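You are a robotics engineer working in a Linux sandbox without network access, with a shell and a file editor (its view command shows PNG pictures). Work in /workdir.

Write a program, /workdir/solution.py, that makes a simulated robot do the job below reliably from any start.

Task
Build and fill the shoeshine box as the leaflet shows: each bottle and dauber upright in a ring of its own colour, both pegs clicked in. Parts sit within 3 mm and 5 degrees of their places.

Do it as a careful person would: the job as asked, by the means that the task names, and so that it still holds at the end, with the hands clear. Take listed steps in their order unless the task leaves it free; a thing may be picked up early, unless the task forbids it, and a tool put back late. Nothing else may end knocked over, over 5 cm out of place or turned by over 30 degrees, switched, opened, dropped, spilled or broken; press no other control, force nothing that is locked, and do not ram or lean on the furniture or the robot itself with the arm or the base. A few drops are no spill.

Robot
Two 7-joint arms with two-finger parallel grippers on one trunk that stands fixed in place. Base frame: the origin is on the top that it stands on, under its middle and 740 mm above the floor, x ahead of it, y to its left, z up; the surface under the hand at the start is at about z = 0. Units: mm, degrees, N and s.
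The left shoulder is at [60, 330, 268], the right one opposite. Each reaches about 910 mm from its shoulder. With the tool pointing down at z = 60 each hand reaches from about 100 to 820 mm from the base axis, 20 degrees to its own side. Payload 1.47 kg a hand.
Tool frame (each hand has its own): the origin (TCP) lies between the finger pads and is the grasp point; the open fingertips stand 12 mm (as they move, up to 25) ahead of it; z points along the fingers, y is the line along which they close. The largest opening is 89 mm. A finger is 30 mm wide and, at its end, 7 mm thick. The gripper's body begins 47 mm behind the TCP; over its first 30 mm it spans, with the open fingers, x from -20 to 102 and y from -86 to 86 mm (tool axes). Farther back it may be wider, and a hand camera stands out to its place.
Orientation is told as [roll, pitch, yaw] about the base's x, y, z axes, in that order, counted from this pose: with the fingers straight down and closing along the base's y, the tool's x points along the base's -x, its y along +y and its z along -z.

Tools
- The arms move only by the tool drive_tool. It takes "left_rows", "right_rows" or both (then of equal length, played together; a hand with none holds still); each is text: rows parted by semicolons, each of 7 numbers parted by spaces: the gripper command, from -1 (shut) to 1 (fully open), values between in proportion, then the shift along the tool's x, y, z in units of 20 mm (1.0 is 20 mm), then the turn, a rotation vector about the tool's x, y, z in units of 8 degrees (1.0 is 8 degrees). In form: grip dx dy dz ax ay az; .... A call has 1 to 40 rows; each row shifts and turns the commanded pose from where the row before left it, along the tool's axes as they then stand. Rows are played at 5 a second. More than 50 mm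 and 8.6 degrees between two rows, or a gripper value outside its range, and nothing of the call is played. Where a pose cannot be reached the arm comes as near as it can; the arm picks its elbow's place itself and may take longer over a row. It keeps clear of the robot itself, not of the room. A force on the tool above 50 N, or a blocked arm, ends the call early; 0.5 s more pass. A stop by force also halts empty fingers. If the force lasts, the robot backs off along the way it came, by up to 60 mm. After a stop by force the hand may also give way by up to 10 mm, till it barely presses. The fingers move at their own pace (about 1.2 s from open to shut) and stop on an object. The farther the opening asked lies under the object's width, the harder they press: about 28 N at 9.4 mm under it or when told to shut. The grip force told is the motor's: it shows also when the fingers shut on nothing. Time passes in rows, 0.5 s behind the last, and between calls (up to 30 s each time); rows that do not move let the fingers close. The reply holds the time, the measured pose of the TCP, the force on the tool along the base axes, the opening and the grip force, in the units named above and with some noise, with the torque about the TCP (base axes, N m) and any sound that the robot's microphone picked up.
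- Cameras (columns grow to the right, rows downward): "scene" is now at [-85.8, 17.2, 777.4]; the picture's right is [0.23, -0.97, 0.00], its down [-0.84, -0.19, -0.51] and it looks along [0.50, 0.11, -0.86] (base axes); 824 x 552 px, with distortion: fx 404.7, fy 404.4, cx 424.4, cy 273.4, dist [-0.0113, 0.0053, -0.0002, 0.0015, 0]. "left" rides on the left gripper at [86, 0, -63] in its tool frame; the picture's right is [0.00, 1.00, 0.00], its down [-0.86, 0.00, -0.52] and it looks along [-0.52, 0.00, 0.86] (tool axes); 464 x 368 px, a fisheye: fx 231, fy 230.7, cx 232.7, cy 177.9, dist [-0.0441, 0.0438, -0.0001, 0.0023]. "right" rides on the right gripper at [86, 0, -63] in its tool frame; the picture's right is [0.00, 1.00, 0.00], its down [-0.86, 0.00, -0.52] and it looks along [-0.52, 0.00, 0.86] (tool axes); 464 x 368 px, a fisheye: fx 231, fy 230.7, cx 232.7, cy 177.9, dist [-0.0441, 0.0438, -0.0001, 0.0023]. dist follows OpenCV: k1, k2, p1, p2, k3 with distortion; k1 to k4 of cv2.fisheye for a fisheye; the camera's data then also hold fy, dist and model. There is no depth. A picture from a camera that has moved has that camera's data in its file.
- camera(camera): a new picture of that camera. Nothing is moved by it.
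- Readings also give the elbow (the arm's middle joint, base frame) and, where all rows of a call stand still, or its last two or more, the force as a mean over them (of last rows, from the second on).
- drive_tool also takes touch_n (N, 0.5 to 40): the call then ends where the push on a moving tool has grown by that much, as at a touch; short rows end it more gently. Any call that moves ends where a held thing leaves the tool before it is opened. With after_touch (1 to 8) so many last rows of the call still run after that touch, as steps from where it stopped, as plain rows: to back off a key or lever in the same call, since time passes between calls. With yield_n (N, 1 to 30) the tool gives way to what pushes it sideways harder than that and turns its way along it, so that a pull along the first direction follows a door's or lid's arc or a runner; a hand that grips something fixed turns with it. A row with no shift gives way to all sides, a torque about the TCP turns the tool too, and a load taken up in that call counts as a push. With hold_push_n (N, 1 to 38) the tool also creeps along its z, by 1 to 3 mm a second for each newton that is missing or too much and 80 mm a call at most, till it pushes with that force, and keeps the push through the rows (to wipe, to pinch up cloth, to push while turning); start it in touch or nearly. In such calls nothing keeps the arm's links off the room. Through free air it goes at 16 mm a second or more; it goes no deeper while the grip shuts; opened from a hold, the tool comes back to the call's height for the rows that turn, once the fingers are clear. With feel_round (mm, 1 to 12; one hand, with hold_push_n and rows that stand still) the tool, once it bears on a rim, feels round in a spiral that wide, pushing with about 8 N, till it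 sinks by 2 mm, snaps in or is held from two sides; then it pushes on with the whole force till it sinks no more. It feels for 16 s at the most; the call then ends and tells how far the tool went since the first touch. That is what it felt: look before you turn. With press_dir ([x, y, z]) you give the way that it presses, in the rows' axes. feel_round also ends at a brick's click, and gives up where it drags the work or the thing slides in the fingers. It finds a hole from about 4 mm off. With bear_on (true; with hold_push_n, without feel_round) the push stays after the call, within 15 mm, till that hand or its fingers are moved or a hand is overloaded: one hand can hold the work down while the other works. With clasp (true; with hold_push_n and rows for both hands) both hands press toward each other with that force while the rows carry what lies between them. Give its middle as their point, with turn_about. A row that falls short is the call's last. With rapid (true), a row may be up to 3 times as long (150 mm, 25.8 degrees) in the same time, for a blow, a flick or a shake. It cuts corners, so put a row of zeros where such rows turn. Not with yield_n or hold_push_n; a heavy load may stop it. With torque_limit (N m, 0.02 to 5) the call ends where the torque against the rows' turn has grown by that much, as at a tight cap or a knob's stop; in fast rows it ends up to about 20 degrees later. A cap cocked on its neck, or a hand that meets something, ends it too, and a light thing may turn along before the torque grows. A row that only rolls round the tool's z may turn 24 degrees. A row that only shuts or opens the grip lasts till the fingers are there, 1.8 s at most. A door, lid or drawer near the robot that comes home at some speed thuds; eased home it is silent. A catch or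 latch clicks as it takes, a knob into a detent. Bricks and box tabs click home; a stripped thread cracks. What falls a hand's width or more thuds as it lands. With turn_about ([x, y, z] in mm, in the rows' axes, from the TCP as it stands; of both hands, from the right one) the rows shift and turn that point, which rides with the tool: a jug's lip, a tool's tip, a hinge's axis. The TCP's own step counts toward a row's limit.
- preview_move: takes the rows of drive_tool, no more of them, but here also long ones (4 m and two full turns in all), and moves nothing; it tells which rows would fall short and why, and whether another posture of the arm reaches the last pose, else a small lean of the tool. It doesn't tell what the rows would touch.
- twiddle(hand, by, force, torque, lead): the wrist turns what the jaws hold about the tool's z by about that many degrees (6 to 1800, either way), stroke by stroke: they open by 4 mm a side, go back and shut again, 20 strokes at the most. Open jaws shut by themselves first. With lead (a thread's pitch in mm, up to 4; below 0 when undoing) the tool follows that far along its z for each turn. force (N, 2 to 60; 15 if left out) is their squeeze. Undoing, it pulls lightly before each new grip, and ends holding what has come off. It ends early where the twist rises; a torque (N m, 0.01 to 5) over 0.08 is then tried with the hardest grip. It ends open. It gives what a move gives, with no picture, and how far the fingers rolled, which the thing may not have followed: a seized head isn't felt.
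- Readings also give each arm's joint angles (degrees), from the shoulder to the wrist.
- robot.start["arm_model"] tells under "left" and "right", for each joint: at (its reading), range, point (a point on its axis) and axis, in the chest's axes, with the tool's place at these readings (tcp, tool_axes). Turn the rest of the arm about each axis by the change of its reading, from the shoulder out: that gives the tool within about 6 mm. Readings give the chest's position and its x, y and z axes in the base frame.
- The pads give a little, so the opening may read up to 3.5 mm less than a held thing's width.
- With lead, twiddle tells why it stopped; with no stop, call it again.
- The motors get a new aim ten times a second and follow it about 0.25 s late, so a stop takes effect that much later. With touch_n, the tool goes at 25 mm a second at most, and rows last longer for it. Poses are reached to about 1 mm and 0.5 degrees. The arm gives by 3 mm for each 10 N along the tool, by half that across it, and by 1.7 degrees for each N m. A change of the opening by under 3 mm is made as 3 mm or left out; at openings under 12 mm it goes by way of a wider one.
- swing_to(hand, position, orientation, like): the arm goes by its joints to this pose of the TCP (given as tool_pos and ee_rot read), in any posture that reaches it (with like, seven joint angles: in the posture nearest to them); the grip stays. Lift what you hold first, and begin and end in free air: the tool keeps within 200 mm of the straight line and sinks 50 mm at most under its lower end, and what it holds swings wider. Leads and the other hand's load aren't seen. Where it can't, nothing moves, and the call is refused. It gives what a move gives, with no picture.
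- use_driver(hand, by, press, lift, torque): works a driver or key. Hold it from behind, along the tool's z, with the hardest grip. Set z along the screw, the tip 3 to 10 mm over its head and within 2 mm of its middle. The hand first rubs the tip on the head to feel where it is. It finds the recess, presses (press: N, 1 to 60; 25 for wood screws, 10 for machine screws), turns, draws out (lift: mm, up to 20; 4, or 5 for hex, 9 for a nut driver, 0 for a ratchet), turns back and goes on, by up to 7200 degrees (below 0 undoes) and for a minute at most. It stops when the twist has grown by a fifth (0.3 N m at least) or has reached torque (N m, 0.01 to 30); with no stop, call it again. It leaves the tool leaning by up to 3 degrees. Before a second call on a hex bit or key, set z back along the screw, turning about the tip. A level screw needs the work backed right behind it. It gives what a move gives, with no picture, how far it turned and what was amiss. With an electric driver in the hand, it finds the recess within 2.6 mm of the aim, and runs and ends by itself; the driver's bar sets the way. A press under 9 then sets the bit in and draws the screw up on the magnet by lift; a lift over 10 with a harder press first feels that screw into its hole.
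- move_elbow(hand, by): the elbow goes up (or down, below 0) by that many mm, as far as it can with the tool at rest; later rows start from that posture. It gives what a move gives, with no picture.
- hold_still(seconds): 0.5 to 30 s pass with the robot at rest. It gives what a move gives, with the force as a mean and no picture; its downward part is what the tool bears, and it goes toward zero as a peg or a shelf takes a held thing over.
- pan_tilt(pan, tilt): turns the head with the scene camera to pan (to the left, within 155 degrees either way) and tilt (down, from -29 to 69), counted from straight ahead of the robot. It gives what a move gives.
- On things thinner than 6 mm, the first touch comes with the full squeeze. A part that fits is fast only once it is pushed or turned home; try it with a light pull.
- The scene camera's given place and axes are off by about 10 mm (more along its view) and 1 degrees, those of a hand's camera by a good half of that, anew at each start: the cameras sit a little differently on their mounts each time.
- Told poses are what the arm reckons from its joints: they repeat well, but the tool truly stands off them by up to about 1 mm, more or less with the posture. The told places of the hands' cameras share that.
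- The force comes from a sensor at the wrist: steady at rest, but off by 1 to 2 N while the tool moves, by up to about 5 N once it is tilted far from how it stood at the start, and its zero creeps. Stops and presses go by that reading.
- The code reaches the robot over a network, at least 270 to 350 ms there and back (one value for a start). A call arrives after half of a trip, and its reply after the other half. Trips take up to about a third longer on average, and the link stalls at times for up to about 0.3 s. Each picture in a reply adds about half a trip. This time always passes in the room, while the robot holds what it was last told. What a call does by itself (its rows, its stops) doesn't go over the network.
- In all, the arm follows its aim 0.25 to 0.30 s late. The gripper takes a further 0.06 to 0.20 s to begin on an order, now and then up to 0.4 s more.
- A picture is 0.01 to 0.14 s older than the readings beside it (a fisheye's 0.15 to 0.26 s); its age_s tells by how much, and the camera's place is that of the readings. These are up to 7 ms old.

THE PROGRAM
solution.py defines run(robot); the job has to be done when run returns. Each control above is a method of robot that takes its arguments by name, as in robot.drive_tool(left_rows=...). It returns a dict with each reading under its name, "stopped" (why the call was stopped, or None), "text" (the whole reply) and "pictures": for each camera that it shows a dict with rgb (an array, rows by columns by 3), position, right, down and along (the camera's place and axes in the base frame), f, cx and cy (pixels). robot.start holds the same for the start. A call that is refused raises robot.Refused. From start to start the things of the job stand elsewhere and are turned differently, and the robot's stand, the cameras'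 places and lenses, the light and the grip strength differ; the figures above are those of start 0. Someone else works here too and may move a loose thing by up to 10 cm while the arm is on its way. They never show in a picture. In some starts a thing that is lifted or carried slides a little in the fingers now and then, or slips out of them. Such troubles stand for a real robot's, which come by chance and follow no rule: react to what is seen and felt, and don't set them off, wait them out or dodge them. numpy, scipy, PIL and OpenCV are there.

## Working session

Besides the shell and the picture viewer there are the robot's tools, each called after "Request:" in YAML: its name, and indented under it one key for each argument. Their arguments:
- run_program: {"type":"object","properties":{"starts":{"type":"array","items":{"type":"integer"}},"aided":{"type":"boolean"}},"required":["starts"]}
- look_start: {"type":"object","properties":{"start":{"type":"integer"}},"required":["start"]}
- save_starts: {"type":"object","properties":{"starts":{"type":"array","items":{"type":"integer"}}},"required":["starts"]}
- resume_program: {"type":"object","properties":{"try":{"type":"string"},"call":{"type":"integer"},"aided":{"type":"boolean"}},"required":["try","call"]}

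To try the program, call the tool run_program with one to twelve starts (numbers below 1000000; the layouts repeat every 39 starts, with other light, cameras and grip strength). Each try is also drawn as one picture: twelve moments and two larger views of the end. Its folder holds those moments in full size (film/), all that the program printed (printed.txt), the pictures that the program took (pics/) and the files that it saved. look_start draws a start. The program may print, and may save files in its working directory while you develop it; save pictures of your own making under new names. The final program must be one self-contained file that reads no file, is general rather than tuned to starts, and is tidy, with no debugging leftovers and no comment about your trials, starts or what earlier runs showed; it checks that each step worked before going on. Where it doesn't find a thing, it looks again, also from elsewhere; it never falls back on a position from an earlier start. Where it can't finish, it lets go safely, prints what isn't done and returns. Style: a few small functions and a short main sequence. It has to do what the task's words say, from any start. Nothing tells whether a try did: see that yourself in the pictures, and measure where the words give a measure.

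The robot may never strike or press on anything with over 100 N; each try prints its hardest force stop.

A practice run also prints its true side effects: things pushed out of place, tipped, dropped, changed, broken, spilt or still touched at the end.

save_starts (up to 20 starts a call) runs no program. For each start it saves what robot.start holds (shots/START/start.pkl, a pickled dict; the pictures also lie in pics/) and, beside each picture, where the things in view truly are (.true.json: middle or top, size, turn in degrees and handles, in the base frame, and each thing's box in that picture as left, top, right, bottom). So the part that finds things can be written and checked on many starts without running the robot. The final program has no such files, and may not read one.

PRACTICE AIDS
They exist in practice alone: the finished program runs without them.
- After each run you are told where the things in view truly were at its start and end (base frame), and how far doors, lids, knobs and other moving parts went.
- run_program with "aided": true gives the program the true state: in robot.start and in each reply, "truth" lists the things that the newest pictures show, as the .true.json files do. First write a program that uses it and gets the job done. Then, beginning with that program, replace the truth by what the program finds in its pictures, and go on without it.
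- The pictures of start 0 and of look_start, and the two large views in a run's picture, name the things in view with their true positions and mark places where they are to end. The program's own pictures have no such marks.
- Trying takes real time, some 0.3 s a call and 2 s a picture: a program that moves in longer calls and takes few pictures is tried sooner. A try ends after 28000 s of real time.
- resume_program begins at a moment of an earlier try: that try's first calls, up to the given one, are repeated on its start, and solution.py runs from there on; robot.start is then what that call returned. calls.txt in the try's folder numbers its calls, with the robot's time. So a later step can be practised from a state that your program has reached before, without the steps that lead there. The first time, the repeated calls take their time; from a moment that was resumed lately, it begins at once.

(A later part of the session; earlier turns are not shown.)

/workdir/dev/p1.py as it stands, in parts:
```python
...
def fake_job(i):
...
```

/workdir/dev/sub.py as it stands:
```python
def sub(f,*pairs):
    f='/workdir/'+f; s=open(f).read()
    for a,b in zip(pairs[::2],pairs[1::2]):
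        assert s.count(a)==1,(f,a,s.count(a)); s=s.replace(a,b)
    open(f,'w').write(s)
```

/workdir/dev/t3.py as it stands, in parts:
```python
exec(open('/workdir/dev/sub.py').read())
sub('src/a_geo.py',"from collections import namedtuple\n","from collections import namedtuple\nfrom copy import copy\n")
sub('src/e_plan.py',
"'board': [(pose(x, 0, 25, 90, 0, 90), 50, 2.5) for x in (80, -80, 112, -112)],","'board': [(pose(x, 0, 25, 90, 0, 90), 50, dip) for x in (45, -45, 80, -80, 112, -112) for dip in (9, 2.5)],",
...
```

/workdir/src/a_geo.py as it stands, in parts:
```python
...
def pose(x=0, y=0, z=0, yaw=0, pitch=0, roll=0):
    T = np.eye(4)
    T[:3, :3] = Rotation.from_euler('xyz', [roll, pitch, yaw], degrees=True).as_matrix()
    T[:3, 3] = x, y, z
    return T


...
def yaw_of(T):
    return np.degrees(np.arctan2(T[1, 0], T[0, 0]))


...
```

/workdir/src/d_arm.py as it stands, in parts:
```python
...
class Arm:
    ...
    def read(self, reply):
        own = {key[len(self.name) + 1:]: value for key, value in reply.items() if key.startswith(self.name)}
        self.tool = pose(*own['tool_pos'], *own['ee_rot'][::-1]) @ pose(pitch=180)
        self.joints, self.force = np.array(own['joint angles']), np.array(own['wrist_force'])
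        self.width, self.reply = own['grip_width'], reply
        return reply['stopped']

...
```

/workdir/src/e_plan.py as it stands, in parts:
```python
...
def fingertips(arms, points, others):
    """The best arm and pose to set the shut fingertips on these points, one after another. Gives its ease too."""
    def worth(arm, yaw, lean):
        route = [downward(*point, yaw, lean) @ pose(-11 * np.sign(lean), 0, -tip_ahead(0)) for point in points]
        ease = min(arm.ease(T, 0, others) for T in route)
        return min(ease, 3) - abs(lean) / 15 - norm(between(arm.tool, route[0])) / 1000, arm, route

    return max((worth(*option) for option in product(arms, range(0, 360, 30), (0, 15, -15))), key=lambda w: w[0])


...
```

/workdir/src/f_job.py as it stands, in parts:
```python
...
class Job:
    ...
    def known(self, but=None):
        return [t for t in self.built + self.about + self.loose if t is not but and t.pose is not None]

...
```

```bash
cd /workdir; cat src/f_job.py
```

```text
# ---------------------------------------------------------------- the job

VIEWS = [(330, 560, 380, 40, -15), (470, 300, 400, 0, -20), (400, 0, 380, -10, -10), (200, 30, 380, -90, -10),
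         (330, 130, 380, 90, -10), (150, 620, 360, 85, -10)]
PARK = (290, 710, 360, 60, 0)
SWEEPS = {'board': 9.5, 'plate': 5, 'bar': 4.5}
WIGGLES = [(4, (2.5, 0, 0)), (5, (0, 1.2, 0)), (8, (1, .7, 0))]
NUDGES = [*circle(0, 0, 0, 1.3, 6), *circle(0, 0, 0, 2.6, 8), (0, 0, 0)]
SLIPS = [pose(z=z, pitch=tilt) for z, tilt in product((0, 8), (0, 8, -8, 16, -16, 24, -24))] + [*map(pose, (8, -8, 16, -16))]
LET_GO = {'board': 14, 'plate': 4, 'bottle': 10, 'dauber': 10, 'bar': 4, 'peg': 13, 'rest': 4}  # this far above home at most
PRESSES = {'peg': (32, 40, 40), 'board': (10, 20, 30)}
GIVE = .25  # how far arm and pads yield sideways for each newton
REVIEWS = 12
LIKELY, SURE = 1.4, 2.1
ON_TABLE, IN_HAND, EDGE_ON = (3, 3, .7, 0, 0, 2), (.7, 1, 4, 1, 2, 1), (.3, 1, .3, .5, .3, 1)


def way_in(kind, side):
    """Steps (x, y, z, yaw, pitch, roll) from a seat: a place to look from, then the way to the seat's rim.

    Long things pass between the frame's ends at a slant, and land with one edge low.
    """
    steps = {'board': [(0, -32, 145, 18 * side), (0, -32, 65, 18 * side), (0, -7, 63, 0, 0, -7)],
             'plate': [(0, 0, 145, 0, 12 * side), (0, 0, 58, 0, 12 * side), (0, -2.5, 31, 0, 0, -2)],
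             'bar': [(0, 60 * side, 30), (0, 0, 30), (0, -2, 18, 0, 0, -3)],
             'rest': [(0, 65 * side, 24), (0, 0, 22)], 'peg': [(0, 0, 36), (0, 0, 32)]}
    return [pose(*step) for step in steps.get(kind, [(0, 0, 42), (0, 0, 38)])]


class Failed(Exception):
    pass


def check(trouble):
    if trouble:
        raise Failed(trouble)


class Job:
    def __init__(self, robot):
        self.arms = [Arm(robot, 'left', 1), Arm(robot, 'right', -1)]
        self.built, self.about = [Thing('frame', None)], [Thing('leaflet', None), Thing('block', None)]
        self.loose = ([Thing(kind, None) for kind in ('plate', 'rest', 'bar', 'board', 'board')]
                      + [Thing(kind, None, colour) for kind, colour in product(RING_Y, COLOURS)]
                      + [Thing('peg', None), Thing('peg', None)])
        self.last = None

    def known(self, but=None):
        return [t for t in self.built + self.about + self.loose if t is not but and t.pose is not None]

    def part(self, kind):
        return next(t for t in self.built + self.loose + self.about if t.kind == kind)

    def shift_box(self, motion):
        for part in self.built:
            part.pose = motion @ part.pose

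    def seats(self, thing):
        """The part that takes this thing, and the free places for it in that part's axes."""
        base = self.part('plate' if thing.kind in RING_Y else 'bar' if thing.kind in ('peg', 'rest') else 'frame')
        if base not in self.built:
            return base, []
        if thing.kind in RING_Y:
            return base, [pose(RING_X[COLOURS.index(thing.colour)], RING_Y[thing.kind], -25.5)]
        toe = 180 * (thing.kind == 'rest' and base.pose[:3, 0] @ self.part('plate').pose[:3, 0] < 0)
        places = {'board': [pose(0, 68, 12), pose(0, -68, 12, 180)], 'plate': [pose(0, 0, 37.5, yaw) for yaw in (0, 180)],
                  'bar': [pose(0, 0, 126.5)], 'peg': [pose(x, 0, -4) for x in (-134, 134)], 'rest': [pose(0, 0, 23.5, toe)]}
        return base, [T for T in places[thing.kind]
                      if all(norm((t.pose - base.pose @ T)[:3, 3]) > 20 for t in self.built if t.kind == thing.kind)]

    def goals(self, thing):
        base, places = self.seats(thing)
        return [base.pose @ T @ pose(z=8 * (thing.kind == 'peg')) for T in places]

    def spots(self, thing, rest, yaws):
        """Free places on the table, if possible those from which an arm can bring the thing to its seat."""
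        def handy(T):
            return plan(self.arms, Thing(thing.kind, T), top_grips(thing.kind), self.goals(thing), others).worth > 3

        others = self.known(thing)
        free = free_spots(thing, others, rest, yaws)
        return [*islice(filter(handy, free), 6)] or free[:6]

    def standing_spots(self, thing):
        return self.spots(thing, pose(), [0] if thing.kind in ROUND else range(0, 360, 45))

    def lying_spots(self, thing):
        return self.spots(thing, FALLEN[thing.kind], range(0, 360, 45)) if thing.kind in FALLEN else []

    def any_spots(self, thing):
        lowest = placed(thing.pose, thing.shape.lines[:, :3])[:, 2].min()
        return free_spots(thing, self.known(thing), pose(*-thing.middle()[:2], -lowest) @ thing.pose, range(0, 360, 45))

    # ------------------------------------------------------------ looking

    def park(self, but=None):
        for arm in self.arms:
            if arm is not but and norm(between(arm.tool, arm.own(*PARK))) > 20:
                check(arm.travel(arm.own(*PARK)))

    def look_around(self):
        self.park()
        pictures = []
        for arm in self.arms:
            for view in VIEWS:
                check(arm.swing(arm.own(*view)) or arm.fingers(89))
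                pictures.append(arm.look().balance())
            check(arm.swing(arm.own(*PARK)))
        return pictures

    def look_closer(self, thing):
        def clear(T):
            hidden = any(t.hides(middle[None], (T @ CAMERA)[:3, 3])[0] for t in self.known(thing))
            return not hidden and T[2, 3] > 115 and arm.ease(T, 89, self.known()) > 5

        middle, views = thing.middle(), []
        arm = self.arms[int(middle[1] < 0)]
        for twist in 120, 60, 0, -60, -120:
            views += [*filter(clear, (downward(*middle, arm.bearing(thing.pose) + twist, lean) @ pose(30, 0, -back)
                                      for back, lean in product((130, 200), (0, -20, 20))))][:1]
        self.park(but=arm)
        return [arm.look().balance() for T in views[::1 + len(views) // 5] if not (arm.travel(T) or arm.move(T, pace=25))]

    def survey(self):
        """Find everything as it stands at the start, and how the hands' cameras sit on their mounts."""
        pictures = self.look_around()
        marks = [self.part(kind) for kind in ('frame', 'plate', 'rest')]
        for thing in marks:
            spot(thing, pictures, self.known())
        for arm in self.arms:
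            own = [p for p in pictures if p.mount is arm.mount]
            fit(dict.fromkeys(marks, (10, 10, 0, 0, 0, 5)), own, (), (14, 6, 4, 3, 2), (5, 5, 6, 1, 1, 1))
            for picture in own:
                picture.frame(89).balance()
        leaflet = self.part('leaflet')
        spot(leaflet, pictures, self.known(), (400, 900, -800, 800))
        fit({leaflet: (10, 10, 10, 2, 2, 5)}, pictures, self.known(), (14, 6, 3))
        self.about.append(Thing('overhang', leaflet.pose))
        for thing in self.loose[2:5] + [self.part('block')] + self.loose[5:]:
            if not find(thing, pictures, self.known(thing)):
                thing.pose = None
            elif thing.kind == 'board':
                self.about.append(Thing('rack', thing.pose))

    def review(self):
        """Look at everything again, and search for what is no longer where it was."""
        pictures, frame = self.look_around(), copy(self.part('frame'))
        if fit({frame: ON_TABLE}, pictures, self.known(self.part('frame')), (8, 4, 3, 2))[0] < .45:
            find(frame, pictures, [t for t in self.known() if t not in self.built])
            frame.pose = frame.pose @ pose(yaw=180 * (frame.pose[:3, 0] @ self.part('frame').pose[:3, 0] < 0))
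        self.shift_box(frame.pose @ inv(self.part('frame').pose))
        hunches = {}
        for thing in self.loose:
            before, seen = thing.pose, find(thing, pictures, self.known(thing))
            unmoved = seen and before is not None and before[2, 2] > .9 and norm((thing.pose - before)[:3, 3]) < 6
            if thing is self.last or not unmoved:
                hunches[thing], thing.pose = [T for T in (before, thing.pose) if T is not None], None
        for thing in hunches:
            self.locate(thing, pictures, hunches[thing])

    def locate(self, thing, pictures, hunches):
        """Search for a thing, and go on to the next likely place till it is seen from close by."""
        decoys, best = [], (LIKELY, None)
        while len(decoys) < 3 and best[0] < SURE:
            area = TABLE if decoys else around([hunches[0][:3, 3], self.part('frame').middle()], 330)
            score = search(thing, pictures, self.known(thing) + decoys, hunches + self.goals(thing), area)
            near = around([thing.middle()], thing.shape.radius + 80)
            score += search(thing, self.look_closer(thing) or pictures, self.known(thing), [thing.pose], near)
            best = max(best, (score, thing.pose), key=lambda b: b[0])
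            decoys.append(Thing(thing.kind, thing.pose))
        thing.pose = best[1]

    def measure(self, arm, thing, picture):
        """Find how the thing lies in the hand, also where it has slid or swung between the fingers."""
        check(not arm.holds() and 'it has slipped out')
        slack, enough = (EDGE_ON, .4) if thing.kind == 'board' else (IN_HAND, .55 if thing.kind in ROUND else .7)
        thing.hinge = inv(arm.held) @ pose(z=15, pitch=np.degrees(np.arctan2(-arm.tool[2, 0], -arm.tool[2, 2])))
        expected = arm.tool @ arm.held
        best = .4, expected
        for slip in SLIPS:
            thing.pose = expected @ thing.hinge @ slip @ inv(thing.hinge)
            share = fit({thing: slack}, [picture], self.known(), (10, 6, 4, 3, 2))[0]
            best = max(best, (share - .15 * (slip is not SLIPS[0]), thing.pose), key=lambda b: b[0])
            if best[0] > enough:
                break
        thing.pose, arm.held = best[1], inv(arm.tool) @ best[1]

    def watch(self, arm, thing, base, pictures):
        """Measure the held thing and, also in the earlier pictures, the part that takes it. Gives whether that is seen."""
        def fitted(reaches):
            seen = copy(base)
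            return fit({seen: ON_TABLE}, pictures, others, reaches)[0] - .08 * (len(reaches) > 3), seen.pose

        picture, others = arm.look(), [t for t in self.known(thing) if t is not base]
        self.measure(arm, thing, picture)
        picture.open = picture.beside([thing])
        pictures.append(picture)
        share, T = max(fitted((6, 3, 2)), fitted((13, 6, 3, 2)), key=lambda f: f[0])
        if share > .3:
            self.shift_box(T @ inv(base.pose))
        return share > .3

    # ------------------------------------------------------------ taking and setting down

    def take(self, arm, thing, grip):
        T, again, self.last = thing.pose @ grip.tool, thing is self.last, thing
        arm.opening, arm.pinch = grip.width + WIDE, grip.width
        check(arm.travel(backed(T), T) or arm.move(pose(z=max(10, 95 - T[2, 3])) @ backed(T)))
        if fit({thing.level(): ON_TABLE}, [arm.look()], self.known(), (16, 6, 3, 2))[0] < .42:
            thing.pose = T @ inv(grip.tool)
            check(not again and 'it is not seen where it was')
        if arm.lower(thing.pose @ grip.tool, 5, 5, [backed(thing.pose @ grip.tool)]) > 4:
            arm.barred.append(T)
            raise Failed('the hand does not get down to it')
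        arm.fingers(0)
        if not -5 < arm.width - grip.width < 3:
            arm.fingers(grip.width + WIDE)
            raise Failed('the fingers missed it')
        arm.held = inv(arm.tool) @ thing.pose

    def carry(self, arm, thing, places):
        """Bring the held thing to above the easiest of these places, and count it as there. Gives whether one is in reach."""
        ease, goal, turn = easiest(arm, thing.kind, places, arm.grip(), NARROW, self.known(thing))
        if ease <= 0:
            return False
        trouble = arm.travel(goal @ turn @ inv(arm.held))
        if trouble == OUT_OF_REACH:
            return self.carry(arm, thing, places)
        check(trouble)
        self.measure(arm, thing, arm.look())
        thing.pose = goal @ turn
        return True

    def set_down(self, arm, thing):
        """Put the held thing on a free place of the table: standing, or else lying, or else tilted as it was."""
        there = any(self.carry(arm, thing, spots(thing)) for spots in (self.standing_spots, self.lying_spots, self.any_spots))
        check(not there and 'there is no room to set it down')
        T = thing.pose @ inv(arm.held)
        check(arm.move(pose(z=45) @ T, pace=30))
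        left = arm.lower(pose(z=-1) @ T, 3, 2)
        check(arm.fingers(arm.pinch + WIDE) or arm.rise() or left > 6 and 'it touched down early')

    def drag(self, thing):
        """Draw a thing that no grip reaches to a better place, with the shut fingertips on top of it."""
        arm, route = plan_drag(self.arms, thing, self.known(thing))
        check(not arm and 'no hand reaches it')
        self.park(but=arm)
        check(arm.fingers(0) or arm.travel(*route) or arm.move(pose(z=50) @ route[0]))
        self.last = thing
        arm.barred.append(route[0])
        check(arm.lower(pose(z=-6) @ route[0], 3) < 1 and 'it is not felt there')
        arm.wipe(*[arm.tool] * 3, route[-1] @ inv(route[0]) @ arm.tool, pace=4)
        check(arm.move(pose(z=20) @ arm.tool, pace=5) or 'it had to be drawn clear first')

    def hand_over(self, giver, board):
        """Tilt a board that lay flat, high over the table, for the other hand to take by its upper edge. Gives that arm."""
        offers = [pose(390, 0, 210, roll=45 * giver.side) @ pose(pitch=flip) @ pose(z=-25) for flip in (0, 180)]
        check(not self.carry(giver, board, offers) and 'it cannot be handed over')
        check(giver.move(board.pose @ inv(giver.held)))
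        if board.pose[2, 2] < 0:
            board.pose = board.pose @ pose(z=board.shape.height, roll=180)
        taker, things = self.arms[giver.side > 0], self.known() + [Thing('hand', giver.tool)]
        best = plan([taker], board, top_grips('board'), self.goals(board) + self.standing_spots(board), things)
        check(not best.arm and 'the other hand does not reach it')
        self.take(*best[1:])
        giver.fingers(giver.pinch + WIDE)
        self.park(but=taker)
        return taker

    # ------------------------------------------------------------ putting in

    def approach(self, arm, thing):
        """Carry the held thing to above its easiest seat. Gives that seat, the thing's turn there and the way in."""
        def route(way):
            return [goal @ step @ turn @ inv(arm.held) for step in (*way, pose())]

        base, _ = self.seats(thing)
        ease, goal, turn = easiest(arm, thing.kind, self.goals(thing), arm.grip(), NARROW, self.known(thing))
        check(ease < -10 and OUT_OF_REACH)
        way = max([way_in(thing.kind, side) for side in (1, -1)],
                  key=lambda way: sum(arm.ease(T, 20, self.about) for T in route(way)))
        trouble = arm.travel(*route(way))
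        if trouble == OUT_OF_REACH:
            return self.approach(arm, thing)
        check(trouble)
        return base, inv(base.pose) @ goal @ pose(z=-8 * (thing.kind == 'peg')), turn, way

    def sweep(self, arm, thing, seat, unloaded):
        """Land with the low edge in the opening and wipe it to the far side, which brings the light box into line."""
        arm.wipe(*[arm.tool] * 8, pose(*seat[:3, 1] * SWEEPS[thing.kind]) @ arm.tool)
        felt = inv(seat) @ pose(*GIVE * (arm.force - unloaded)[:2]) @ arm.tool @ arm.held
        self.shift_box(seat @ pose(felt[0, 3], felt[1, 3] - .7, yaw=wrapped(2 * yaw_of(felt)) / 2) @ inv(seat))
        return felt[2, 3]

    def sink(self, arm, thing, home):
        """Lower the held thing till the tool is at home, feeling for the opening. Gives whether it got there."""
        def aside(shift):
            return pose(*self.part('frame').pose[:3, :3] @ shift)

        aim = pose(z=-2) @ home
        arm.lower(aim, 4)
        for attempt in WIGGLES if thing.kind in SWEEPS else [3, 4] if thing.kind == 'peg' else NUDGES:
            if arm.tool[2, 3] - home[2, 3] < LET_GO[thing.kind]:
                break
            if thing.kind in SWEEPS:
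                force, shift = attempt
                arm.wipe(aside(shift) @ arm.tool, inv(aside(shift)) @ arm.tool, *[arm.tool] * 5, force=force)
            elif thing.kind == 'peg':
                arm.wipe(arm.tool, force=9, feel_round=attempt)
                arm.lower(pose(z=aim[2, 3] - arm.tool[2, 3]) @ arm.tool, 6)
            else:
                lifted = pose(z=arm.tool[2, 3] - aim[2, 3] + 3) @ aim
                arm.move(pose(z=3) @ arm.tool, aside(attempt) @ lifted, aside(attempt) @ aim, pace=3.5, touch_n=5)
        return arm.tool[2, 3] - home[2, 3] < LET_GO[thing.kind]

    def insert(self, arm, thing, base, seat, turn, way):
        """One attempt, from high above, to bring the held thing into its seat. Gives whether it is seen there."""
        def over(step):
            return base.pose @ seat @ step @ turn @ inv(arm.held)

        pictures = []
        for steps in way[:1], way[1:]:
            check(not self.watch(arm, thing, base, pictures) and len(pictures) == 2 and 'the box is not seen')
            unloaded = arm.force
            arm.move(*map(over, steps), pace=5, touch_n=5)
            if norm((arm.tool - over(steps[-1]))[:3, 3]) > 6:
                return False
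        if thing.kind in SWEEPS:
            depth = self.sweep(arm, thing, base.pose @ seat, unloaded)
            arm.move(over(pose(z=depth)), pace=2)
        if self.sink(arm, thing, over(pose())):
            self.watch(arm, thing, base, [])
            return apart(thing.shape, base.pose @ seat @ turn, thing.pose) < LET_GO[thing.kind] + 3

    def put(self, arm, thing):
        for _ in range(3):
            base, seat, turn, way = self.approach(arm, thing)
            if self.insert(arm, thing, base, seat, turn, way):
                check(arm.fingers(arm.pinch + NARROW) or arm.rise())
                return self.done(thing, base.pose @ seat @ turn)
            check(arm.move(pose(z=25) @ arm.tool, pace=8) or not arm.holds() and 'it has slipped out')
        raise Failed('it does not go in')

    def press(self, thing, home):
        """Press a thing that sits in its seat with the shut fingertips, till it clicks or is felt to be at home."""
        _, arm, (T,) = fingertips(self.arms, [placed(home, [0, 0, thing.shape.height])], self.known(thing))
        self.park(but=arm)
        check(arm.fingers(0) or arm.travel(T) or arm.move(pose(z=20) @ T))
        for force in PRESSES[thing.kind]:
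            left = arm.lower(pose(z=-20) @ T, force, 2.5) - 20
            if abs(left) < 2.7 or arm.reply.get('heard') == 'snap':
                return check(arm.rise())
            check(left < 0 and 'it is not felt in its seat' or arm.move(pose(z=left + 4) @ T, pace=5))
        raise Failed('it does not go home')

    def done(self, thing, T):
        if thing.kind in PRESSES:
            self.press(thing, T)
        if thing.kind == 'board':
            self.part('frame').join(thing, T)
        thing.pose = T
        self.loose.remove(thing)
        self.built.append(thing)

    # ------------------------------------------------------------ the steps

    def advance(self, things):
        """Bring one of these things to its seat, or else to where it is easier to take."""
        for thing in things:
            base, seats = self.seats(thing)
            for T in [base.pose @ seat @ turn for seat in seats for turn in turns(thing.kind)]:
                if apart(thing.shape, T, thing.pose) < (LET_GO['peg'] if thing.kind == 'peg' else 5):
                    return self.done(thing, T)
        for kinds, goals in ([top_grips], self.goals), ([top_grips, side_grips], self.standing_spots), ([side_grips], self.lying_spots):
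            best = max((plan(self.arms, t, [g for grips in kinds for g in grips(t.kind)], goals(t), self.known()) for t in things),
                       key=lambda p: p.worth)
            if best.arm:
                break
        _, arm, thing, grip = best
        if not arm:
            return self.drag(thing)
        self.park(but=arm)
        self.take(arm, thing, grip)
        if thing.kind == 'board' and goals == self.lying_spots:
            self.put(self.hand_over(arm, thing), thing)
        elif goals == self.goals:
            self.put(arm, thing)
        else:
            self.set_down(arm, thing)

    def free_hands(self):
        for arm in self.arms:
            if arm.holds():
                self.park(but=arm)
                self.set_down(arm, self.last)
            check(arm.rise())

    def build(self, kind):
        """Put in all things of a kind, looking again after each trouble. Gives whether they are all in."""
        upset, reviews = any(t.pose is None for t in self.loose), 0
        for _ in range(40):
            todo = [t for t in self.loose if t.kind == kind]
            if not todo or reviews + upset > REVIEWS:
                return not todo
            try:
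                reviews += upset
                self.free_hands()
                if upset:
                    self.review()
                upset, found = False, [t for t in todo if t.pose is not None]
                check(not found and 'it is not found')
                self.advance(found)
            except Failed as failure:
                upset = upset or str(failure) != OUT_OF_REACH
                print(f'{kind}: {failure}')

    def finish(self):
        """Let go, take the hands away and tell what is left."""
        try:
            self.free_hands()
            self.park()
        except Failed as failure:
            print(f'the hands are not parked: {failure}')
        print('not done: ' + ', '.join(map(str, self.loose)) if self.loose else 'the box is built and filled')


def run(robot):
    job = Job(robot)
    job.survey()
    for kind in 'board', 'plate', 'bottle', 'dauber', 'bar', 'peg', 'rest':
        if not job.build(kind):
            break
    job.finish()
```

```bash
cd /workdir; cat src/c_see.py; cat dev/p2.py; cat dev/p1.py; cat dev/build.sh; cat dev/s.sh; nproc
```

```text
# ---------------------------------------------------------------- seeing

CAMERA = pose(86.25, 0, -63, pitch=-31.17) @ pose(yaw=90)


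class Thing:
    def __init__(self, kind, T, colour=None):
        self.kind, self.pose, self.colour, self.shape = kind, T, colour, SHAPES[kind]
        self.hinge = np.eye(4)

    def __str__(self):
        return f'{self.colour} {self.kind}' if self.colour else self.kind

    def middle(self):
        return placed(self.pose, [0, 0, self.shape.height / 2])

    def level(self):
        """Count the thing's steps from its middle, along the axes of the table."""
        self.hinge = inv(self.pose) @ pose(*self.middle())
        return self

    def join(self, part, T):
        """From now on count the edges of a part at T as this thing's own."""
        added = [placed(inv(self.pose) @ T, solid) for solid in part.shape.solids]
        self.shape = Shape(self.shape.solids + added, circles=self.shape.circles)

    def hides(self, points, eye):
        back = inv(self.pose)
        return self.shape.hides(placed(back, points), placed(back, eye))


class Picture:
    """A hand camera's picture. Its mount is the correction that leads from the told place to the true one."""

    def __init__(self, data, mount):
        self.data, self.mount, self.rgb = data, mount, data['rgb']
        self.told = pose(*data['position'])
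        self.told[:3, :3] = Rotation.from_matrix(np.c_[data['right'], data['down'], data['along']]).as_matrix()
        self.light = (self.rgb.astype(np.float32) / 255) ** 1.3

    @property
    def pose(self):
        return self.told @ self.mount

    def project(self, points):
        d = self.data
        x, y, z = np.moveaxis(placed(inv(self.pose), points), -1, 0)
        r = np.hypot(x, y) + 1e-9
        angle = np.minimum(np.arctan2(r, z), 1.5)
        scale = angle * np.polyval(np.r_[d['dist'][::-1], 1], angle ** 2) / r
        return np.stack([d['cx'] + d['f'] * x * scale, d['cy'] + d['fy'] * y * scale], -1)

    def frame(self, opening):
        """Mark where the picture shows neither the hand nor the dark rim of the lens."""
        self.open = np.zeros(self.rgb.shape[:2], np.uint8)
        cv2.circle(self.open, (int(self.data['cx']), int(self.data['cy'])), 236, 1, -1)
        self.open[:4] = self.open[-4:] = self.open[:, :4] = self.open[:, -4:] = 0
        return self.leave_out(moved(self.told @ inv(CAMERA), hand_balls(opening)))

    def leave_out(self, spheres):
        local = placed(inv(self.pose), spheres[:, :3])
        ahead = local[:, 2] > spheres[:, 3] + 12
        size = 1.1 * self.data['f'] * np.arcsin(spheres[ahead, 3] / norm(local[ahead], axis=1)) + 3
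        for (u, v), r in zip(self.project(spheres[ahead, :3]), size):
            cv2.circle(self.open, (int(u), int(v)), int(r), 0, -1)
        return self

    def balance(self):
        """Tints (red over green, green over blue, brightness) as they differ from the grey of the table."""
        self.leave_out(np.vstack([MAST, COLUMNS]))
        table = self.project(np.array(list(product(range(0, 700, 8), range(-600, 600, 8), [0]))))
        red, green, blue = np.log(cv2.GaussianBlur(self.rgb, (0, 0), .6).astype(np.float32) + 8).transpose(2, 0, 1)
        self.tints = np.dstack([red - green, green - blue, np.maximum(np.maximum(red, green), blue)])
        seen, grey = sample(self.tints, table[sample(self.open, table) > 0]), np.zeros(3)
        for _ in range(3):
            off = norm((seen - grey)[:, :2], axis=1)
            grey = np.median(seen[off <= np.quantile(off, .35)], axis=0)
        self.tints -= np.float32(grey)
        self.likes = {}
        return self

    def like(self, material):
        """How much each pixel looks like this material."""
        if material not in self.likes:
            middle, spread = np.float32(MATERIALS[material])
            self.likes[material] = 1 / (1 + (((self.tints - middle) ** 2) @ spread ** -2) ** 3)
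        return self.likes[material]

    def beside(self, things):
        """Where the picture shows none of these things."""
        free = self.open.copy()
        for thing in things:
            for solid in thing.shape.solids:
                corners = placed(thing.pose, np.vstack(solid))
                hull = cv2.convexHull(self.project(np.vstack(corners + corners[:, None]) / 2).round().astype(np.int32))
                cv2.fillConvexPoly(free, hull, 0)
                cv2.polylines(free, [hull], True, 0, 2)
        return free

    def match(self, thing, others, reach):
        """For points on the thing's edges: how their pixel moves with them, the gap to an edge, and its strength."""
        eye = self.pose[:3, 3]
        edges = thing.shape.edges(placed(inv(thing.pose), eye))
        points, ways = placed(thing.pose, edges[:, :3]), edges[:, 3:] @ thing.pose[:3, :3].T
        pixels = self.project(points)
        seen = sample(self.open, pixels) > 0
        for other in others:
            if other is not thing:
                seen[seen] = ~other.hides(points[seen], eye)
        points, ways, pixels = points[seen], ways[seen], pixels[seen]
        slope = self.project(points[:, None] + np.eye(3)) - pixels[:, None]
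        way = np.einsum('ni,nij->nj', ways, slope)
        way /= norm(way, axis=1, keepdims=True) + 1e-9
        across = way[:, ::-1] * [-1, 1]
        aside, ahead = [abs(a @ pixels.T - (a * pixels).sum(1, keepdims=True)) for a in (across, way)]
        lone = ~((aside > .5) & (aside < 3) & (ahead < 2.2)).any(1) | (reach > 3)
        gap, strength = self.nearest_edge(pixels[lone], way[lone], across[lone], reach)
        return points[lone], np.einsum('nij,nj->ni', slope[lone], across[lone]), gap, strength

    def nearest_edge(self, pixels, way, across, reach):
        steps = np.arange(-reach - 2, reach + 2.1, .5)
        line = pixels[:, None] + steps[:, None] * across[:, None]
        light = sum(sample(self.light, line + k * way[:, None], cv2.INTER_CUBIC) for k in (-1.2, 0, 1.2)) / 3
        light = light * 200 / (abs(light).mean((1, 2), keepdims=True) + 1e-3) ** .23
        rise = norm(light[:, 4:] + light[:, 3:-1] - light[:, 1:-3] - light[:, :-4], axis=2) / 5
        steps, rows, expected = steps[3:-3], np.arange(len(pixels)), np.zeros(len(pixels))
        if reach > 4:
            shifts = np.array([s for s in product(steps[::2], repeat=2) if norm(s) <= steps[-1]])
            votes = np.minimum(rise, 20)[rows, np.rint(2 * (shifts @ across.T - steps[0])).astype(int) + 1].sum(1)
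            expected = across @ shifts[np.argmax(votes * (1 - .1 * norm(shifts, axis=1) / reach))]
        peaks = (rise[:, 1:-1] >= rise[:, :-2]) & (rise[:, 1:-1] > rise[:, 2:])
        worth = peaks * np.sqrt(rise[:, 1:-1]) * np.exp(-((steps - expected[:, None]) / min(reach, 4)) ** 2)
        best = worth.argmax(1)
        a, b, c = rise[rows, best], rise[rows, best + 1], rise[rows, best + 2]
        gap = steps[best] + np.clip(.25 * (a - c) / (a - 2 * b + c - 1e-9), -.5, .5)
        return gap, np.clip((b - 4) / 10, 0, 1) * peaks[rows, best]


def sample(image, pixels, method=cv2.INTER_NEAREST):
    if not pixels.size:
        return np.zeros(pixels.shape[:-1] + image.shape[2:])
    values = cv2.remap(image, pixels.reshape(len(pixels), -1, 2).astype(np.float32), None, method)
    return values.reshape(pixels.shape[:-1] + image.shape[2:])


def levers(T, points, pulls):
    """How the pulls at these points grow with a step of the body at pose T."""
    pulls = pulls @ T[:3, :3]
    return np.c_[pulls, np.radians(np.cross(placed(inv(T), points), pulls))]


def fit(slacks, pictures, others=(), reaches=(10, 4, 2, 2), mount_slack=(0,) * 6):
    """Move the things, each within its slack, till their edges lie on those in the pictures.

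    Gives for each thing the share of its edges that were found there.
    """
    things = list(slacks)
    firmness = 1 / (np.concatenate([*slacks.values(), mount_slack]) + 1e-3) ** 2
    gone = np.zeros(len(firmness))
    for reach in reaches:
        blocks = []
        for picture, (k, thing) in product(pictures, enumerate(things)):
            points, pulls, gap, strength = picture.match(thing, {*things, *others}, reach)
            block = np.zeros((len(gap), len(gone)))
            block[:, 6 * k:6 * k + 6] = levers(thing.pose @ thing.hinge, points, pulls)
            block[:, -6:] = -levers(picture.pose, points, pulls)
            blocks.append((block, gap, strength, np.full(len(gap), k)))
        slope, gap, strength, owner = map(np.concatenate, zip(*blocks))
        step = np.zeros(len(gone))
        for width in reach * np.array([1, .5, .25, .2, .2]):
            weighted = slope.T * strength / (1 + ((slope @ step - gap) / width) ** 2)
            step = np.linalg.solve(weighted @ slope + np.diag(firmness), weighted @ gap - firmness * gone)
        gone += step
        for thing, own in zip(things, step.reshape(-1, 6)):
            thing.pose = thing.pose @ thing.hinge @ screw(own) @ inv(thing.hinge)
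        pictures[0].mount[:] = pictures[0].mount @ screw(step[-6:])
    found = (strength > .2) & (abs(slope @ step - gap) < 1)
    return [found[owner == k].sum() / max((owner == k).sum(), 25) for k in range(len(things))]


# ---------------------------------------------------------------- finding

MATERIALS = {  # the middle and the spread of their tints
    'oak': ((.31, .35, 0), (.13, .16, 1)), 'walnut': ((.33, .24, -.3), (.14, .17, 1)),
    'pine': ((.17, .33, .15), (.11, .15, .7)), 'brass': ((.25, .85, 0), (.22, .36, 1)),
    'paper': ((.05, .08, .5), (.12, .14, .33)), 'black': ((.02, 0, -1.2), (.13, .13, .9)),
    'brown': ((.37, .22, -.4), (.16, .17, .9)), 'red': ((.95, .03, 0), (.42, .17, 1)),
    'blue': ((-.24, -.48, -.2), (.25, .28, 1)),
}
STANDING = {  # materials, or None for the thing's own colour, and the heights where they show
    'frame': (('walnut', 11), ('walnut', 125)), 'plate': (('pine', 7),), 'rest': (('walnut', 15), ('brass', 26)),
    'bar': (('oak', 23),), 'board': (('oak', 49),), 'block': (('pine', 31),), 'leaflet': (('paper', 8),),
    'bottle': ((None, 86), (None, 55)), 'dauber': ((None, 78), ('pine', 34)), 'peg': (('brass', 36),),
}
LYING = {  # the same for fallen things, and from where to where along the thing
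    'bottle': ((None, 18, 42, 87), ('paper', 18, 17, 42), (None, 18, 0, 17)), 'peg': (('brass', 7),),
    'dauber': ((None, 12, 55, 86), ('pine', 12, 16, 55), ('black', 12, 0, 16)), 'board': (('oak', 7),),
}
FALLEN = {'bottle': pose(-44, 0, 17.8, pitch=90), 'dauber': pose(-43, 0, 11.8, pitch=90),
          'peg': pose(-20, 0, 3.8, pitch=80), 'board': pose(0, 25, 4, roll=90)}
COLOURS = ('black', 'brown', 'red', 'blue')
ROUND = ('bottle', 'dauber', 'peg')
YAWS = {'plate': range(0, 360, 4), 'rest': range(0, 360, 4), 'frame': range(0, 180, 3), 'bar': range(0, 180, 3),
        'board': range(0, 180, 2), 'block': range(0, 180, 10), 'leaflet': range(-30, 31, 2)}
TABLE = (-40, 800, -800, 800)
CELL = 2.5


def layer(pictures, masks, material, z, area):
    """From above: how much the pictures agree that this material is at height z."""
    size = [int((area[k + 1] - area[k]) / CELL / 4) for k in (0, 2)]
    x, y = np.meshgrid(*[area[2 * k] + (np.arange(size[k]) * 4 + 1.5) * CELL for k in (0, 1)])
    total, views = 0, .4
    for picture, mask in zip(pictures, masks):
        pixels = cv2.resize(picture.project(np.dstack([x, y, z + 0 * x])), None, fx=4, fy=4)
        total, views = total + sample(mask * picture.like(material), pixels, cv2.INTER_LINEAR), views + sample(mask, pixels)
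    return np.float32(total / views)


def stencil(shape, rest, z, low=0, high=999):
    """From above: weights for the resting shape's section at height z, and against a band around it."""
    reach = int(norm(placed(rest, shape.lines[:, :3])[:, :2], axis=1).max() / CELL) + 6
    x, y = np.meshgrid(*[np.arange(-reach, reach + 1) * CELL] * 2)
    own = placed(inv(rest), np.dstack([x, y, z + 0 * x]))
    inside = shape.contains(own) & (own[..., 2] > low) & (own[..., 2] < high)
    band = ndimage.binary_dilation(inside, iterations=5) & ~ndimage.binary_dilation(inside)
    return np.float32(inside / inside.sum() - band / band.sum())


def spot(thing, pictures, known, area=TABLE, foot=0, fallen=False):
    """Put the thing where the pictures look most like it, apart from the known things. Gives the likeness."""
    rest, looks = (FALLEN[thing.kind], LYING[thing.kind]) if fallen else (pose(), STANDING[thing.kind])
    masks, best = [p.beside(known) for p in pictures], -1
    pairs = [(layer(pictures, masks, material or thing.colour, foot + where[0], area), stencil(thing.shape, rest, *where))
             for material, *where in looks]
    for yaw in YAWS.get(thing.kind, range(0, 360, 10) if fallen else [0]):
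        turn = cv2.getRotationMatrix2D((len(pairs[0][1]) // 2,) * 2, -yaw, 1)
        score = np.mean([cv2.filter2D(seen, -1, cv2.warpAffine(weights, turn, weights.shape), borderType=cv2.BORDER_REPLICATE)
                         for seen, weights in pairs], axis=0)
        _, top, _, (u, v) = cv2.minMaxLoc(score)
        if top > best:
            best, thing.pose = top, pose(area[0] + u * CELL, area[2] + v * CELL, foot, yaw) @ rest
    return best


def find(thing, pictures, known):
    """Find a thing that stands on the table, or a board in its rack. Gives whether it is clearly seen there."""
    likeness = spot(thing, pictures, known, foot=6 * (thing.kind == 'board'))
    share = fit({thing.level(): (10, 10, 0, 0, 0, 0 if thing.kind in ROUND else 5)}, pictures, known, (5, 3, 2))[0]
    return likeness + share + 2 * cover(thing, pictures) > (.75 if thing.kind == 'peg' else 1.25)


def cover(thing, pictures):
    """How much more the pictures show the thing's materials within its outline than just outside."""
    inside, outside = [0], [0]
    for picture in pictures:
        like = np.max([picture.like(m or thing.colour) for m, *_ in STANDING[thing.kind] + LYING.get(thing.kind, ())], axis=0)
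        own = picture.open - picture.beside([thing])
        inside.append(like[own > 0])
        outside.append(like[cv2.dilate(own, np.ones((7, 7))) * picture.open > own])
    return np.hstack(inside).mean() - np.hstack(outside).mean()


def capped(thing, pictures, known):
    """How much the pictures show the thing's first material where it belongs, which tells its colour and its ends."""
    material, z = STANDING[thing.kind][0]
    points, likes = placed(thing.pose, [[0, 0, z - k] for k in (0, 3, 6, 9)]), [0]
    for picture in pictures:
        pixels, hidden = picture.project(points), np.any([t.hides(points, picture.pose[:3, 3]) for t in known], axis=0)
        likes.append(sample(picture.like(material or thing.colour), pixels)[(sample(picture.open, pixels) > 0) & ~hidden])
    return np.hstack(likes).mean()


def around(points, margin):
    return np.clip(np.c_[np.min(points, 0) - margin, np.max(points, 0) + margin][:2].T, TABLE[::2], TABLE[1::2]).T.ravel()


def search(thing, pictures, known, hunches, area):
    """Find a thing that may stand, lie or lean on something. Gives how well its edges and colours fit there."""
    guesses, middle, results = list(hunches), pose(z=thing.shape.height / 2), []
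    for foot, fallen in product((0, 12, 46), {False, thing.kind in FALLEN}):
        spot(thing, pictures, [t for t in known if not foot or t.kind not in ('frame', 'plate', 'rack')], area, foot, fallen)
        guesses.append(thing.pose)
    for T, (pitch, roll) in product(guesses, [(0, 0), (0, 180), (0, 25), (0, -25), (20, 0), (-20, 0)]):
        thing.pose = T @ middle @ pose(pitch=pitch, roll=roll) @ inv(middle)
        share = fit({thing.level(): (10, 10, 10, 15, 15, 10)}, pictures, known, (10, 6, 4, 4))[0]
        points = placed(thing.pose, thing.shape.lines[:, :3])
        bulk = np.vstack([points, .25 * points + .75 * thing.middle()])
        inside = sum(t.shape.contains(placed(inv(t.pose), bulk), 2.5).mean() for t in known)
        sunk, in_robot = max(0, -points[:, 2].min()), clearance(np.r_[thing.middle(), 0][None], []) < -10
        colours = 2 * cover(thing, pictures) + capped(thing, pictures, known) - .5
        results.append((share + colours - 4 * inside - sunk / 25 - in_robot, pose(z=sunk) @ thing.pose))
    score, T = max(results, key=lambda r: r[0])
    thing.pose = T @ pose(yaw=np.degrees(np.arctan2(T[2, 1], T[2, 0])) * (thing.kind in ROUND))
    if thing.kind == 'board' and T[2, 2] < 0:
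        thing.pose = T @ middle @ pose(roll=180) @ inv(middle)
    return score
exec(open('/workdir/dev/p1.py').read().split("if __name__")[0])
from multiprocessing import Pool
def one(a):
    seed,kind=a; rng=np.random.default_rng(seed); i=seed%39; job=fake_job(i); t0=time.time()
    job.about+=LEAF(i)
    order=('board','plate','bottle','dauber','bar','peg')
    for k in order[:order.index(kind)]:
        for t in [t for t in job.loose if t.kind==k]:
            base,s=job.seats(t); job.done(t,base.pose@s[0])
    todo=[t for t in job.loose if t.kind==kind]; rng.shuffle(todo); n=rng.integers(len(todo))
    for t in todo[:n]: base,s=job.seats(t); job.done(t,base.pose@s[0])
    t=todo[n]; p0=t.pose[:2,3]
    while 1:
        r,a=min(abs(rng.normal(0,110)),250),rng.uniform(0,7); T=pose(*p0+r*np.array([np.cos(a),np.sin(a)]),yaw=rng.uniform(0,360))@FALLEN[kind]
        pts=placed(T,t.shape.lines[:,:3]); m=placed(T,[0,0,t.shape.height/2])
        if m[0]<-20 or abs(m[1])>700 or distance.cdist(pts[:,:2],[[60,330],[60,-330],[0,0]]).min()<63: continue
        if not any(o.shape.contains(placed(inv(o.pose),pts*[1,1,0]+[0,0,z])).any() for o in job.known(t) for z in (1,10)): break
    t.pose=T
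    def drag(thing):
        arm,route=plan_drag(job.arms,thing,job.known(thing)); check(not arm and 'no hand')
        thing.pose=route[-1]@inv(route[0])@thing.pose; arm.barred.append(route[0]); job.s+=' DRAG'
    job.drag=drag; res='LOOP'
    for k in range(7):
        todo=[t for t in job.loose if t.kind==kind]
        if not todo: res='ok'; break
        try: job.advance(todo)
        except Failed as e: res='FAIL'; break
    F=job.part('frame').pose
    return res,kind,seed,m[:2].round(),round(yaw_of(T@pose(pitch=-90))),'box%.0f'%norm(np.maximum(abs(placed(inv(F),m)[:2])-[142,80],0)),'col%.0f'%distance.cdist([m[:2]],[[60,330],[60,-330]]).min(),'mast%.0f'%norm(m[:2]),job.s.count('RELAY'),job.s.count('DRAG'),'%.0fs'%(time.time()-t0)
def LEAF(i):
    for f in glob.glob('/workdir/runs/0[34]*_start*'):
        if int(f.split('start')[1])%39==i and glob.glob(f+'/state*'):
            return [Thing(k,T) for k,c,T,h in pickle.load(open(sorted(glob.glob(f+'/state*'))[0],'rb'))[1] if k in('leaflet','block') and T is not None for k in ([k,'overhang'] if k=='leaflet' else [k])]
    return []
if __name__=='__main__':
    kind=sys.argv[1]; seeds=range(int(sys.argv[2])) if len(sys.argv)==3 else map(int,sys.argv[2:]); R=[]
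    for r in Pool(2).imap(one,[(s,kind) for s in seeds]):
        R.append(r)
        if r[0]!='ok' or len(sys.argv)>3: print(*r,flush=True)
    print(kind,len(R),'ok',sum(r[0]=='ok' for r in R),'relay',np.bincount([r[8] for r in R]),'drag',np.bincount([r[9] for r in R]),'time',np.mean([int(r[-1][:-1]) for r in R]))
exec(open('/workdir/dev/lib.py').read())
class Fake: pass
def fake_job(i):
    r=Fake(); r.start=pickle.load(open(f'/workdir/shots/{i}/start.pkl','rb')); job=Job(r); T=layout(i)
    job.built=[t for t in T if t.kind=='frame']; job.loose=[t for t in T if t.kind!='frame']; job.about=[Thing('rack',t.pose) for t in T if t.kind=='board']
    for t in job.loose:
        if t.kind=='peg': t.pose=pose(*t.pose[:2,3])
    job.s=''; job.park=lambda but=None:None; job.press=lambda *a:None
    def take(arm,thing,grip):
        T=thing.pose@grip.tool; arm.held,arm.pinch=inv(grip.tool),grip.width; job.e=arm.ease(T,round(grip.width+WIDE),job.known(thing)); job.g=grip; job.T=T
    def note(arm,thing,w,e,tag):
        lean=np.degrees(np.arcsin(-job.T[2,0])); own=norm(placed(job.T,[[0,25,-40],[0,-25,-40]])[:,:2]-arm.shoulder[:2],axis=1).min()
        if tag or min(e,job.e)<6 or abs(lean)>20 or own<135: job.s+=' %s%s%s:%.0f,%.0f'%(tag,thing.kind[:3],arm.name[0].upper(),job.e,e)+('/l%.0f'%lean if abs(lean)>1 else '')+('/o%.0f'%abs(job.g.tool[0,3]) if thing.kind=='board' and abs(job.g.tool[0,3])>15 else '')+('/r%.0f'%own if own<135 else '')
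    def put(arm,thing):
        e,G,turn=easiest(arm,thing.kind,job.goals(thing),arm.grip(),NARROW,job.known(thing)); note(arm,thing,0,e,''); job.done(thing,G@turn)
    def set_down(arm,thing):
        for spots in job.standing_spots,job.lying_spots:
            e,G,turn=easiest(arm,thing.kind,spots(thing),arm.grip(),NARROW,job.known(thing))
            if e>0: break
        note(arm,thing,0,e,'RELAY-'); thing.pose=G@turn
    job.take,job.put,job.set_down=take,put,set_down
    return job
if __name__=='__main__':
  for i in map(int,sys.argv[1:]) if sys.argv[1:] else range(39):
    job=fake_job(i); t0=time.time()
    for k in('board','plate','bottle','dauber','bar','peg','rest'):
        for n in range(10):
            todo=[t for t in job.loose if t.kind==k]
            if not todo: break
            try: job.advance(todo)
            except Failed as e: job.s+=' FAIL(%s %s)'%(todo[0],todo[0].pose[:2,3]); job.done(todo[0],job.goals(todo[0])[0])
    print(i,'%.0fs'%(time.time()-t0),job.s,flush=True)
#!/bin/bash
# build.sh clean | log | drops 'python list expr'
cd /workdir
case $1 in
clean) cat src/*.py > solution.py;;
log) { cat src/*.py; echo 'import pickle,glob,time,sys,os'; grep '^KIND=' dev/lib.py; tail -n +2 dev/run.py; } > solution.py;;
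drops) printf '%s\n' "exec(open('/workdir/dev/run.py').read())" "DROPS[:]=$2" "log('DROPS',DROPS)" > solution.py;;
esac
python3 -m py_compile solution.py && wc -l solution.py
#!/bin/bash
# s.sh RUN : compact summary per try
for d in /workdir/runs/$1*; do echo "== $(basename $d) $(tail -1 $d/log.txt | cut -c1-20)"; awk '/^[0-9]+ (take|set_down|hand_over|review|drag)/&&!/FAILED/{ if($2=="take") printf "%s%s:%s%s",sep,$1,substr($3,1,1),($5~/^\[/?substr($4,1,3):substr($4,1,3)"-"substr($5,1,1)); else printf " %s:%s",$1,toupper($2); sep=" "} /^[0-9]+ insert/{if($3!="True")printf "!"} /FAILED|REFUSED|heard.: .[^s]|left the|leaves|DROPPED|^[0-9]+ search|force on the tool (is|rose|went)/{printf "\n   %s\n",substr($0,1,170)} END{print ""}' $d/log.txt | grep -v '^ *$'; done
2
```

```bash
cd /workdir; (OMP_NUM_THREADS=1 python3 dev/p1.py $(seq 0 2 38) > /tmp/p1a.txt 2>&1 &) ; OMP_NUM_THREADS=1 python3 dev/p1.py $(seq 1 2 37) > /tmp/p1b.txt 2>&1; sleep 15; cat /tmp/p1a.txt /tmp/p1b.txt | sort -n | cut -c1-200
```

```text
0 2s  boaR:11,12/l-30 dauL:8,7/l30/r127
1 2s  boaR:11,12/l-30 pegR:2,11/l15/r120
2 2s  boaR:11,12/l-30 dauL:8,12/l15/r133
3 3s  dauR:5,11/l-15
4 2s  boaR:11,12/l-30 boaR:6,12
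5 2s  botL:9,11/l15/r133
6 2s 
7 2s  boaR:11,12/l-30 boaR:5,12/l-30/r122 dauL:9,11/l15/r134
8 2s  boaR:11,12/l-30
9 2s  boaR:11,12/l-30
10 2s  boaR:11,12/l-30
11 2s  boaR:11,12/l-30 boaR:5,12/l-30/r122 botL:9,12/l15/r133 dauL:9,8/l30/r132
12 4s  boaR:11,12/l-30 RELAY-boaR:11,12/l30/o62 botL:12,12/l30
13 2s  boaR:11,12/l-30 botL:7,12/l15/r129 pegR:6,12/l30/r121
14 2s  boaR:11,12/l-30
15 2s 
16 3s  boaR:11,12/l-30 botL:11,9/l-45 dauL:8,6/l30/r127
17 3s  boaR:6,10
18 2s 
19 2s 
20 2s 
21 4s  boaR:11,12/l-30 RELAY-boaR:11,12/l30/o62
22 2s  dauL:8,11/l15/r131
23 3s  boaR:11,12/l-30 botL:12,12/l30 pegR:12,5
24 2s  boaR:11,12/l-30
25 2s 
26 2s  boaR:11,12/l-30
27 2s  boaR:11,12/l-30
28 2s  boaR:11,12/l-30
29 2s  boaR:11,12/l-30 boaR:5,12/l-30/r122
30 2s 
31 2s  boaR:11,12/l-30 boaR:5,12/l-30/r122
32 2s 
33 2s  boaR:11,12/l-30 dauL:9,11/l15/r135
34 3s  boaR:6,12 botR:5,6/l-30
35 2s  boaR:11,12/l-30 botL:12,12/l30
36 2s  boaR:11,12/l-30 boaR:9,11/l-30/r133 pegR:12,12/l30
37 2s 
38 2s  botL:9,12/l15/r135
```

```bash
cd /workdir; cat dev/sub.py; python3 - <<'E'
exec(open('dev/sub.py').read())
sub('src/e_plan.py', "product(arms, range(0, 360, 30), (0, 15, -15)))", "product(arms, range(0, 360, 30), (0, 15, -15, 30, -30)))")
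E
OMP_NUM_THREADS=1 python3 dev/p2.py dauber 0 6 31 39 61 63 96 100 41 89
```

```text
def sub(f,*pairs):
    f='/workdir/'+f; s=open(f).read()
    for a,b in zip(pairs[::2],pairs[1::2]):
        assert s.count(a)==1,(f,a,s.count(a)); s=s.replace(a,b)
    open(f,'w').write(s)
FAIL dauber 0 [ 91. 413.] -31 box324 col88 mast422 0 0 4s
FAIL dauber 6 [ 48. 247.] -5 box320 col84 mast252 0 0 3s
ok dauber 31 [158. 310.] -116 box149 col100 mast348 1 1 8s
FAIL dauber 39 [151. 320.] -75 box215 col92 mast354 0 0 3s
ok dauber 61 [ 119. -242.] 156 box133 col105 mast270 1 1 5s
FAIL dauber 63 [128. 274.] 72 box210 col88 mast302 0 0 3s
FAIL dauber 96 [142. 321.] -113 box103 col82 mast350 0 0 4s
FAIL dauber 100 [ 99. 248.] -145 box392 col90 mast267 0 0 4s
LOOP dauber 41 [128. 185.] -54 box73 col160 mast224 0 7 20s
ok dauber 89 [219. 135.] -166 box20 col252 mast258 1 1 9s
dauber 10 ok 3 relay [7 3] drag [6 3 0 0 0 0 0 1] time 6.3
```

```bash
cd /workdir; sed 's/job.s+=. DRAG.$/job.s+=" DRAG"; print(arm.name,route[0][:3,3].round(),route[-1][:3,3].round(),thing.middle().round())/' dev/p2.py > /tmp/p2v.py; OMP_NUM_THREADS=1 python3 /tmp/p2v.py dauber 41 41 2>&1 | head -20; python3 - <<'E'
exec(open('/workdir/dev/p1.py').read().split("if __name__")[0])
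job=fake_job(41%39)
for t in job.known(): print(t, t.pose[:3,3].round(), round(yaw_of(t.pose)))
E
```

```text
left [130. 183.  44.] [110. 212.  44.] [107. 213.  12.]
left [107. 210.  44.] [128. 182.  44.] [128. 185.  12.]
left [124. 185.  44.] [144. 156.  44.] [148. 156.  12.]
left [144. 158.  44.] [124. 187.  44.] [128. 185.  12.]
left [128. 189.  44.] [148. 160.  44.] [148. 156.  12.]
left [150. 160.  44.] [130. 188.  44.] [128. 185.  12.]
left [131. 187.  44.] [152. 158.  44.] [148. 156.  12.]
left [130. 183.  44.] [110. 212.  44.] [107. 213.  12.]
left [107. 210.  44.] [128. 182.  44.] [128. 185.  12.]
left [124. 185.  44.] [144. 156.  44.] [148. 156.  12.]
left [144. 158.  44.] [124. 187.  44.] [128. 185.  12.]
left [128. 189.  44.] [148. 160.  44.] [148. 156.  12.]
left [150. 160.  44.] [130. 188.  44.] [128. 185.  12.]
left [131. 187.  44.] [152. 158.  44.] [148. 156.  12.]
LOOP dauber 41 [128. 185.] -54 box73 col160 mast224 0 7 21s
LOOP dauber 41 [128. 185.] -54 box73 col160 mast224 0 7 21s
dauber 2 ok 0 relay [2] drag [0 0 0 0 0 0 0 2] time 21.0
frame [222.  41.   0.] 6
rack [ 240. -340.    6.] -90
rack [ 290. -340.    6.] -90
board [ 240. -340.    6.] -90
board [ 290. -340.    6.] -90
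black bottle [262. 345.   0.] -8
black dauber [327. 400.   0.] 104
brown bottle [262. 412.   0.] -159
brown dauber [420. 168.   0.] 95
red bottle [354. 200.   0.] -97
red dauber [139. 413.   0.] 142
blue bottle [197. 362.   0.] -108
blue dauber [127. 185.   0.] -20
plate [535. 308.   0.] 26
bar [ 376. -367.    0.] -88
rest [ 460. -259.    0.] -92
peg [ 543. -492.    0.] 0
peg [ 485. -539.    0.] 0
```

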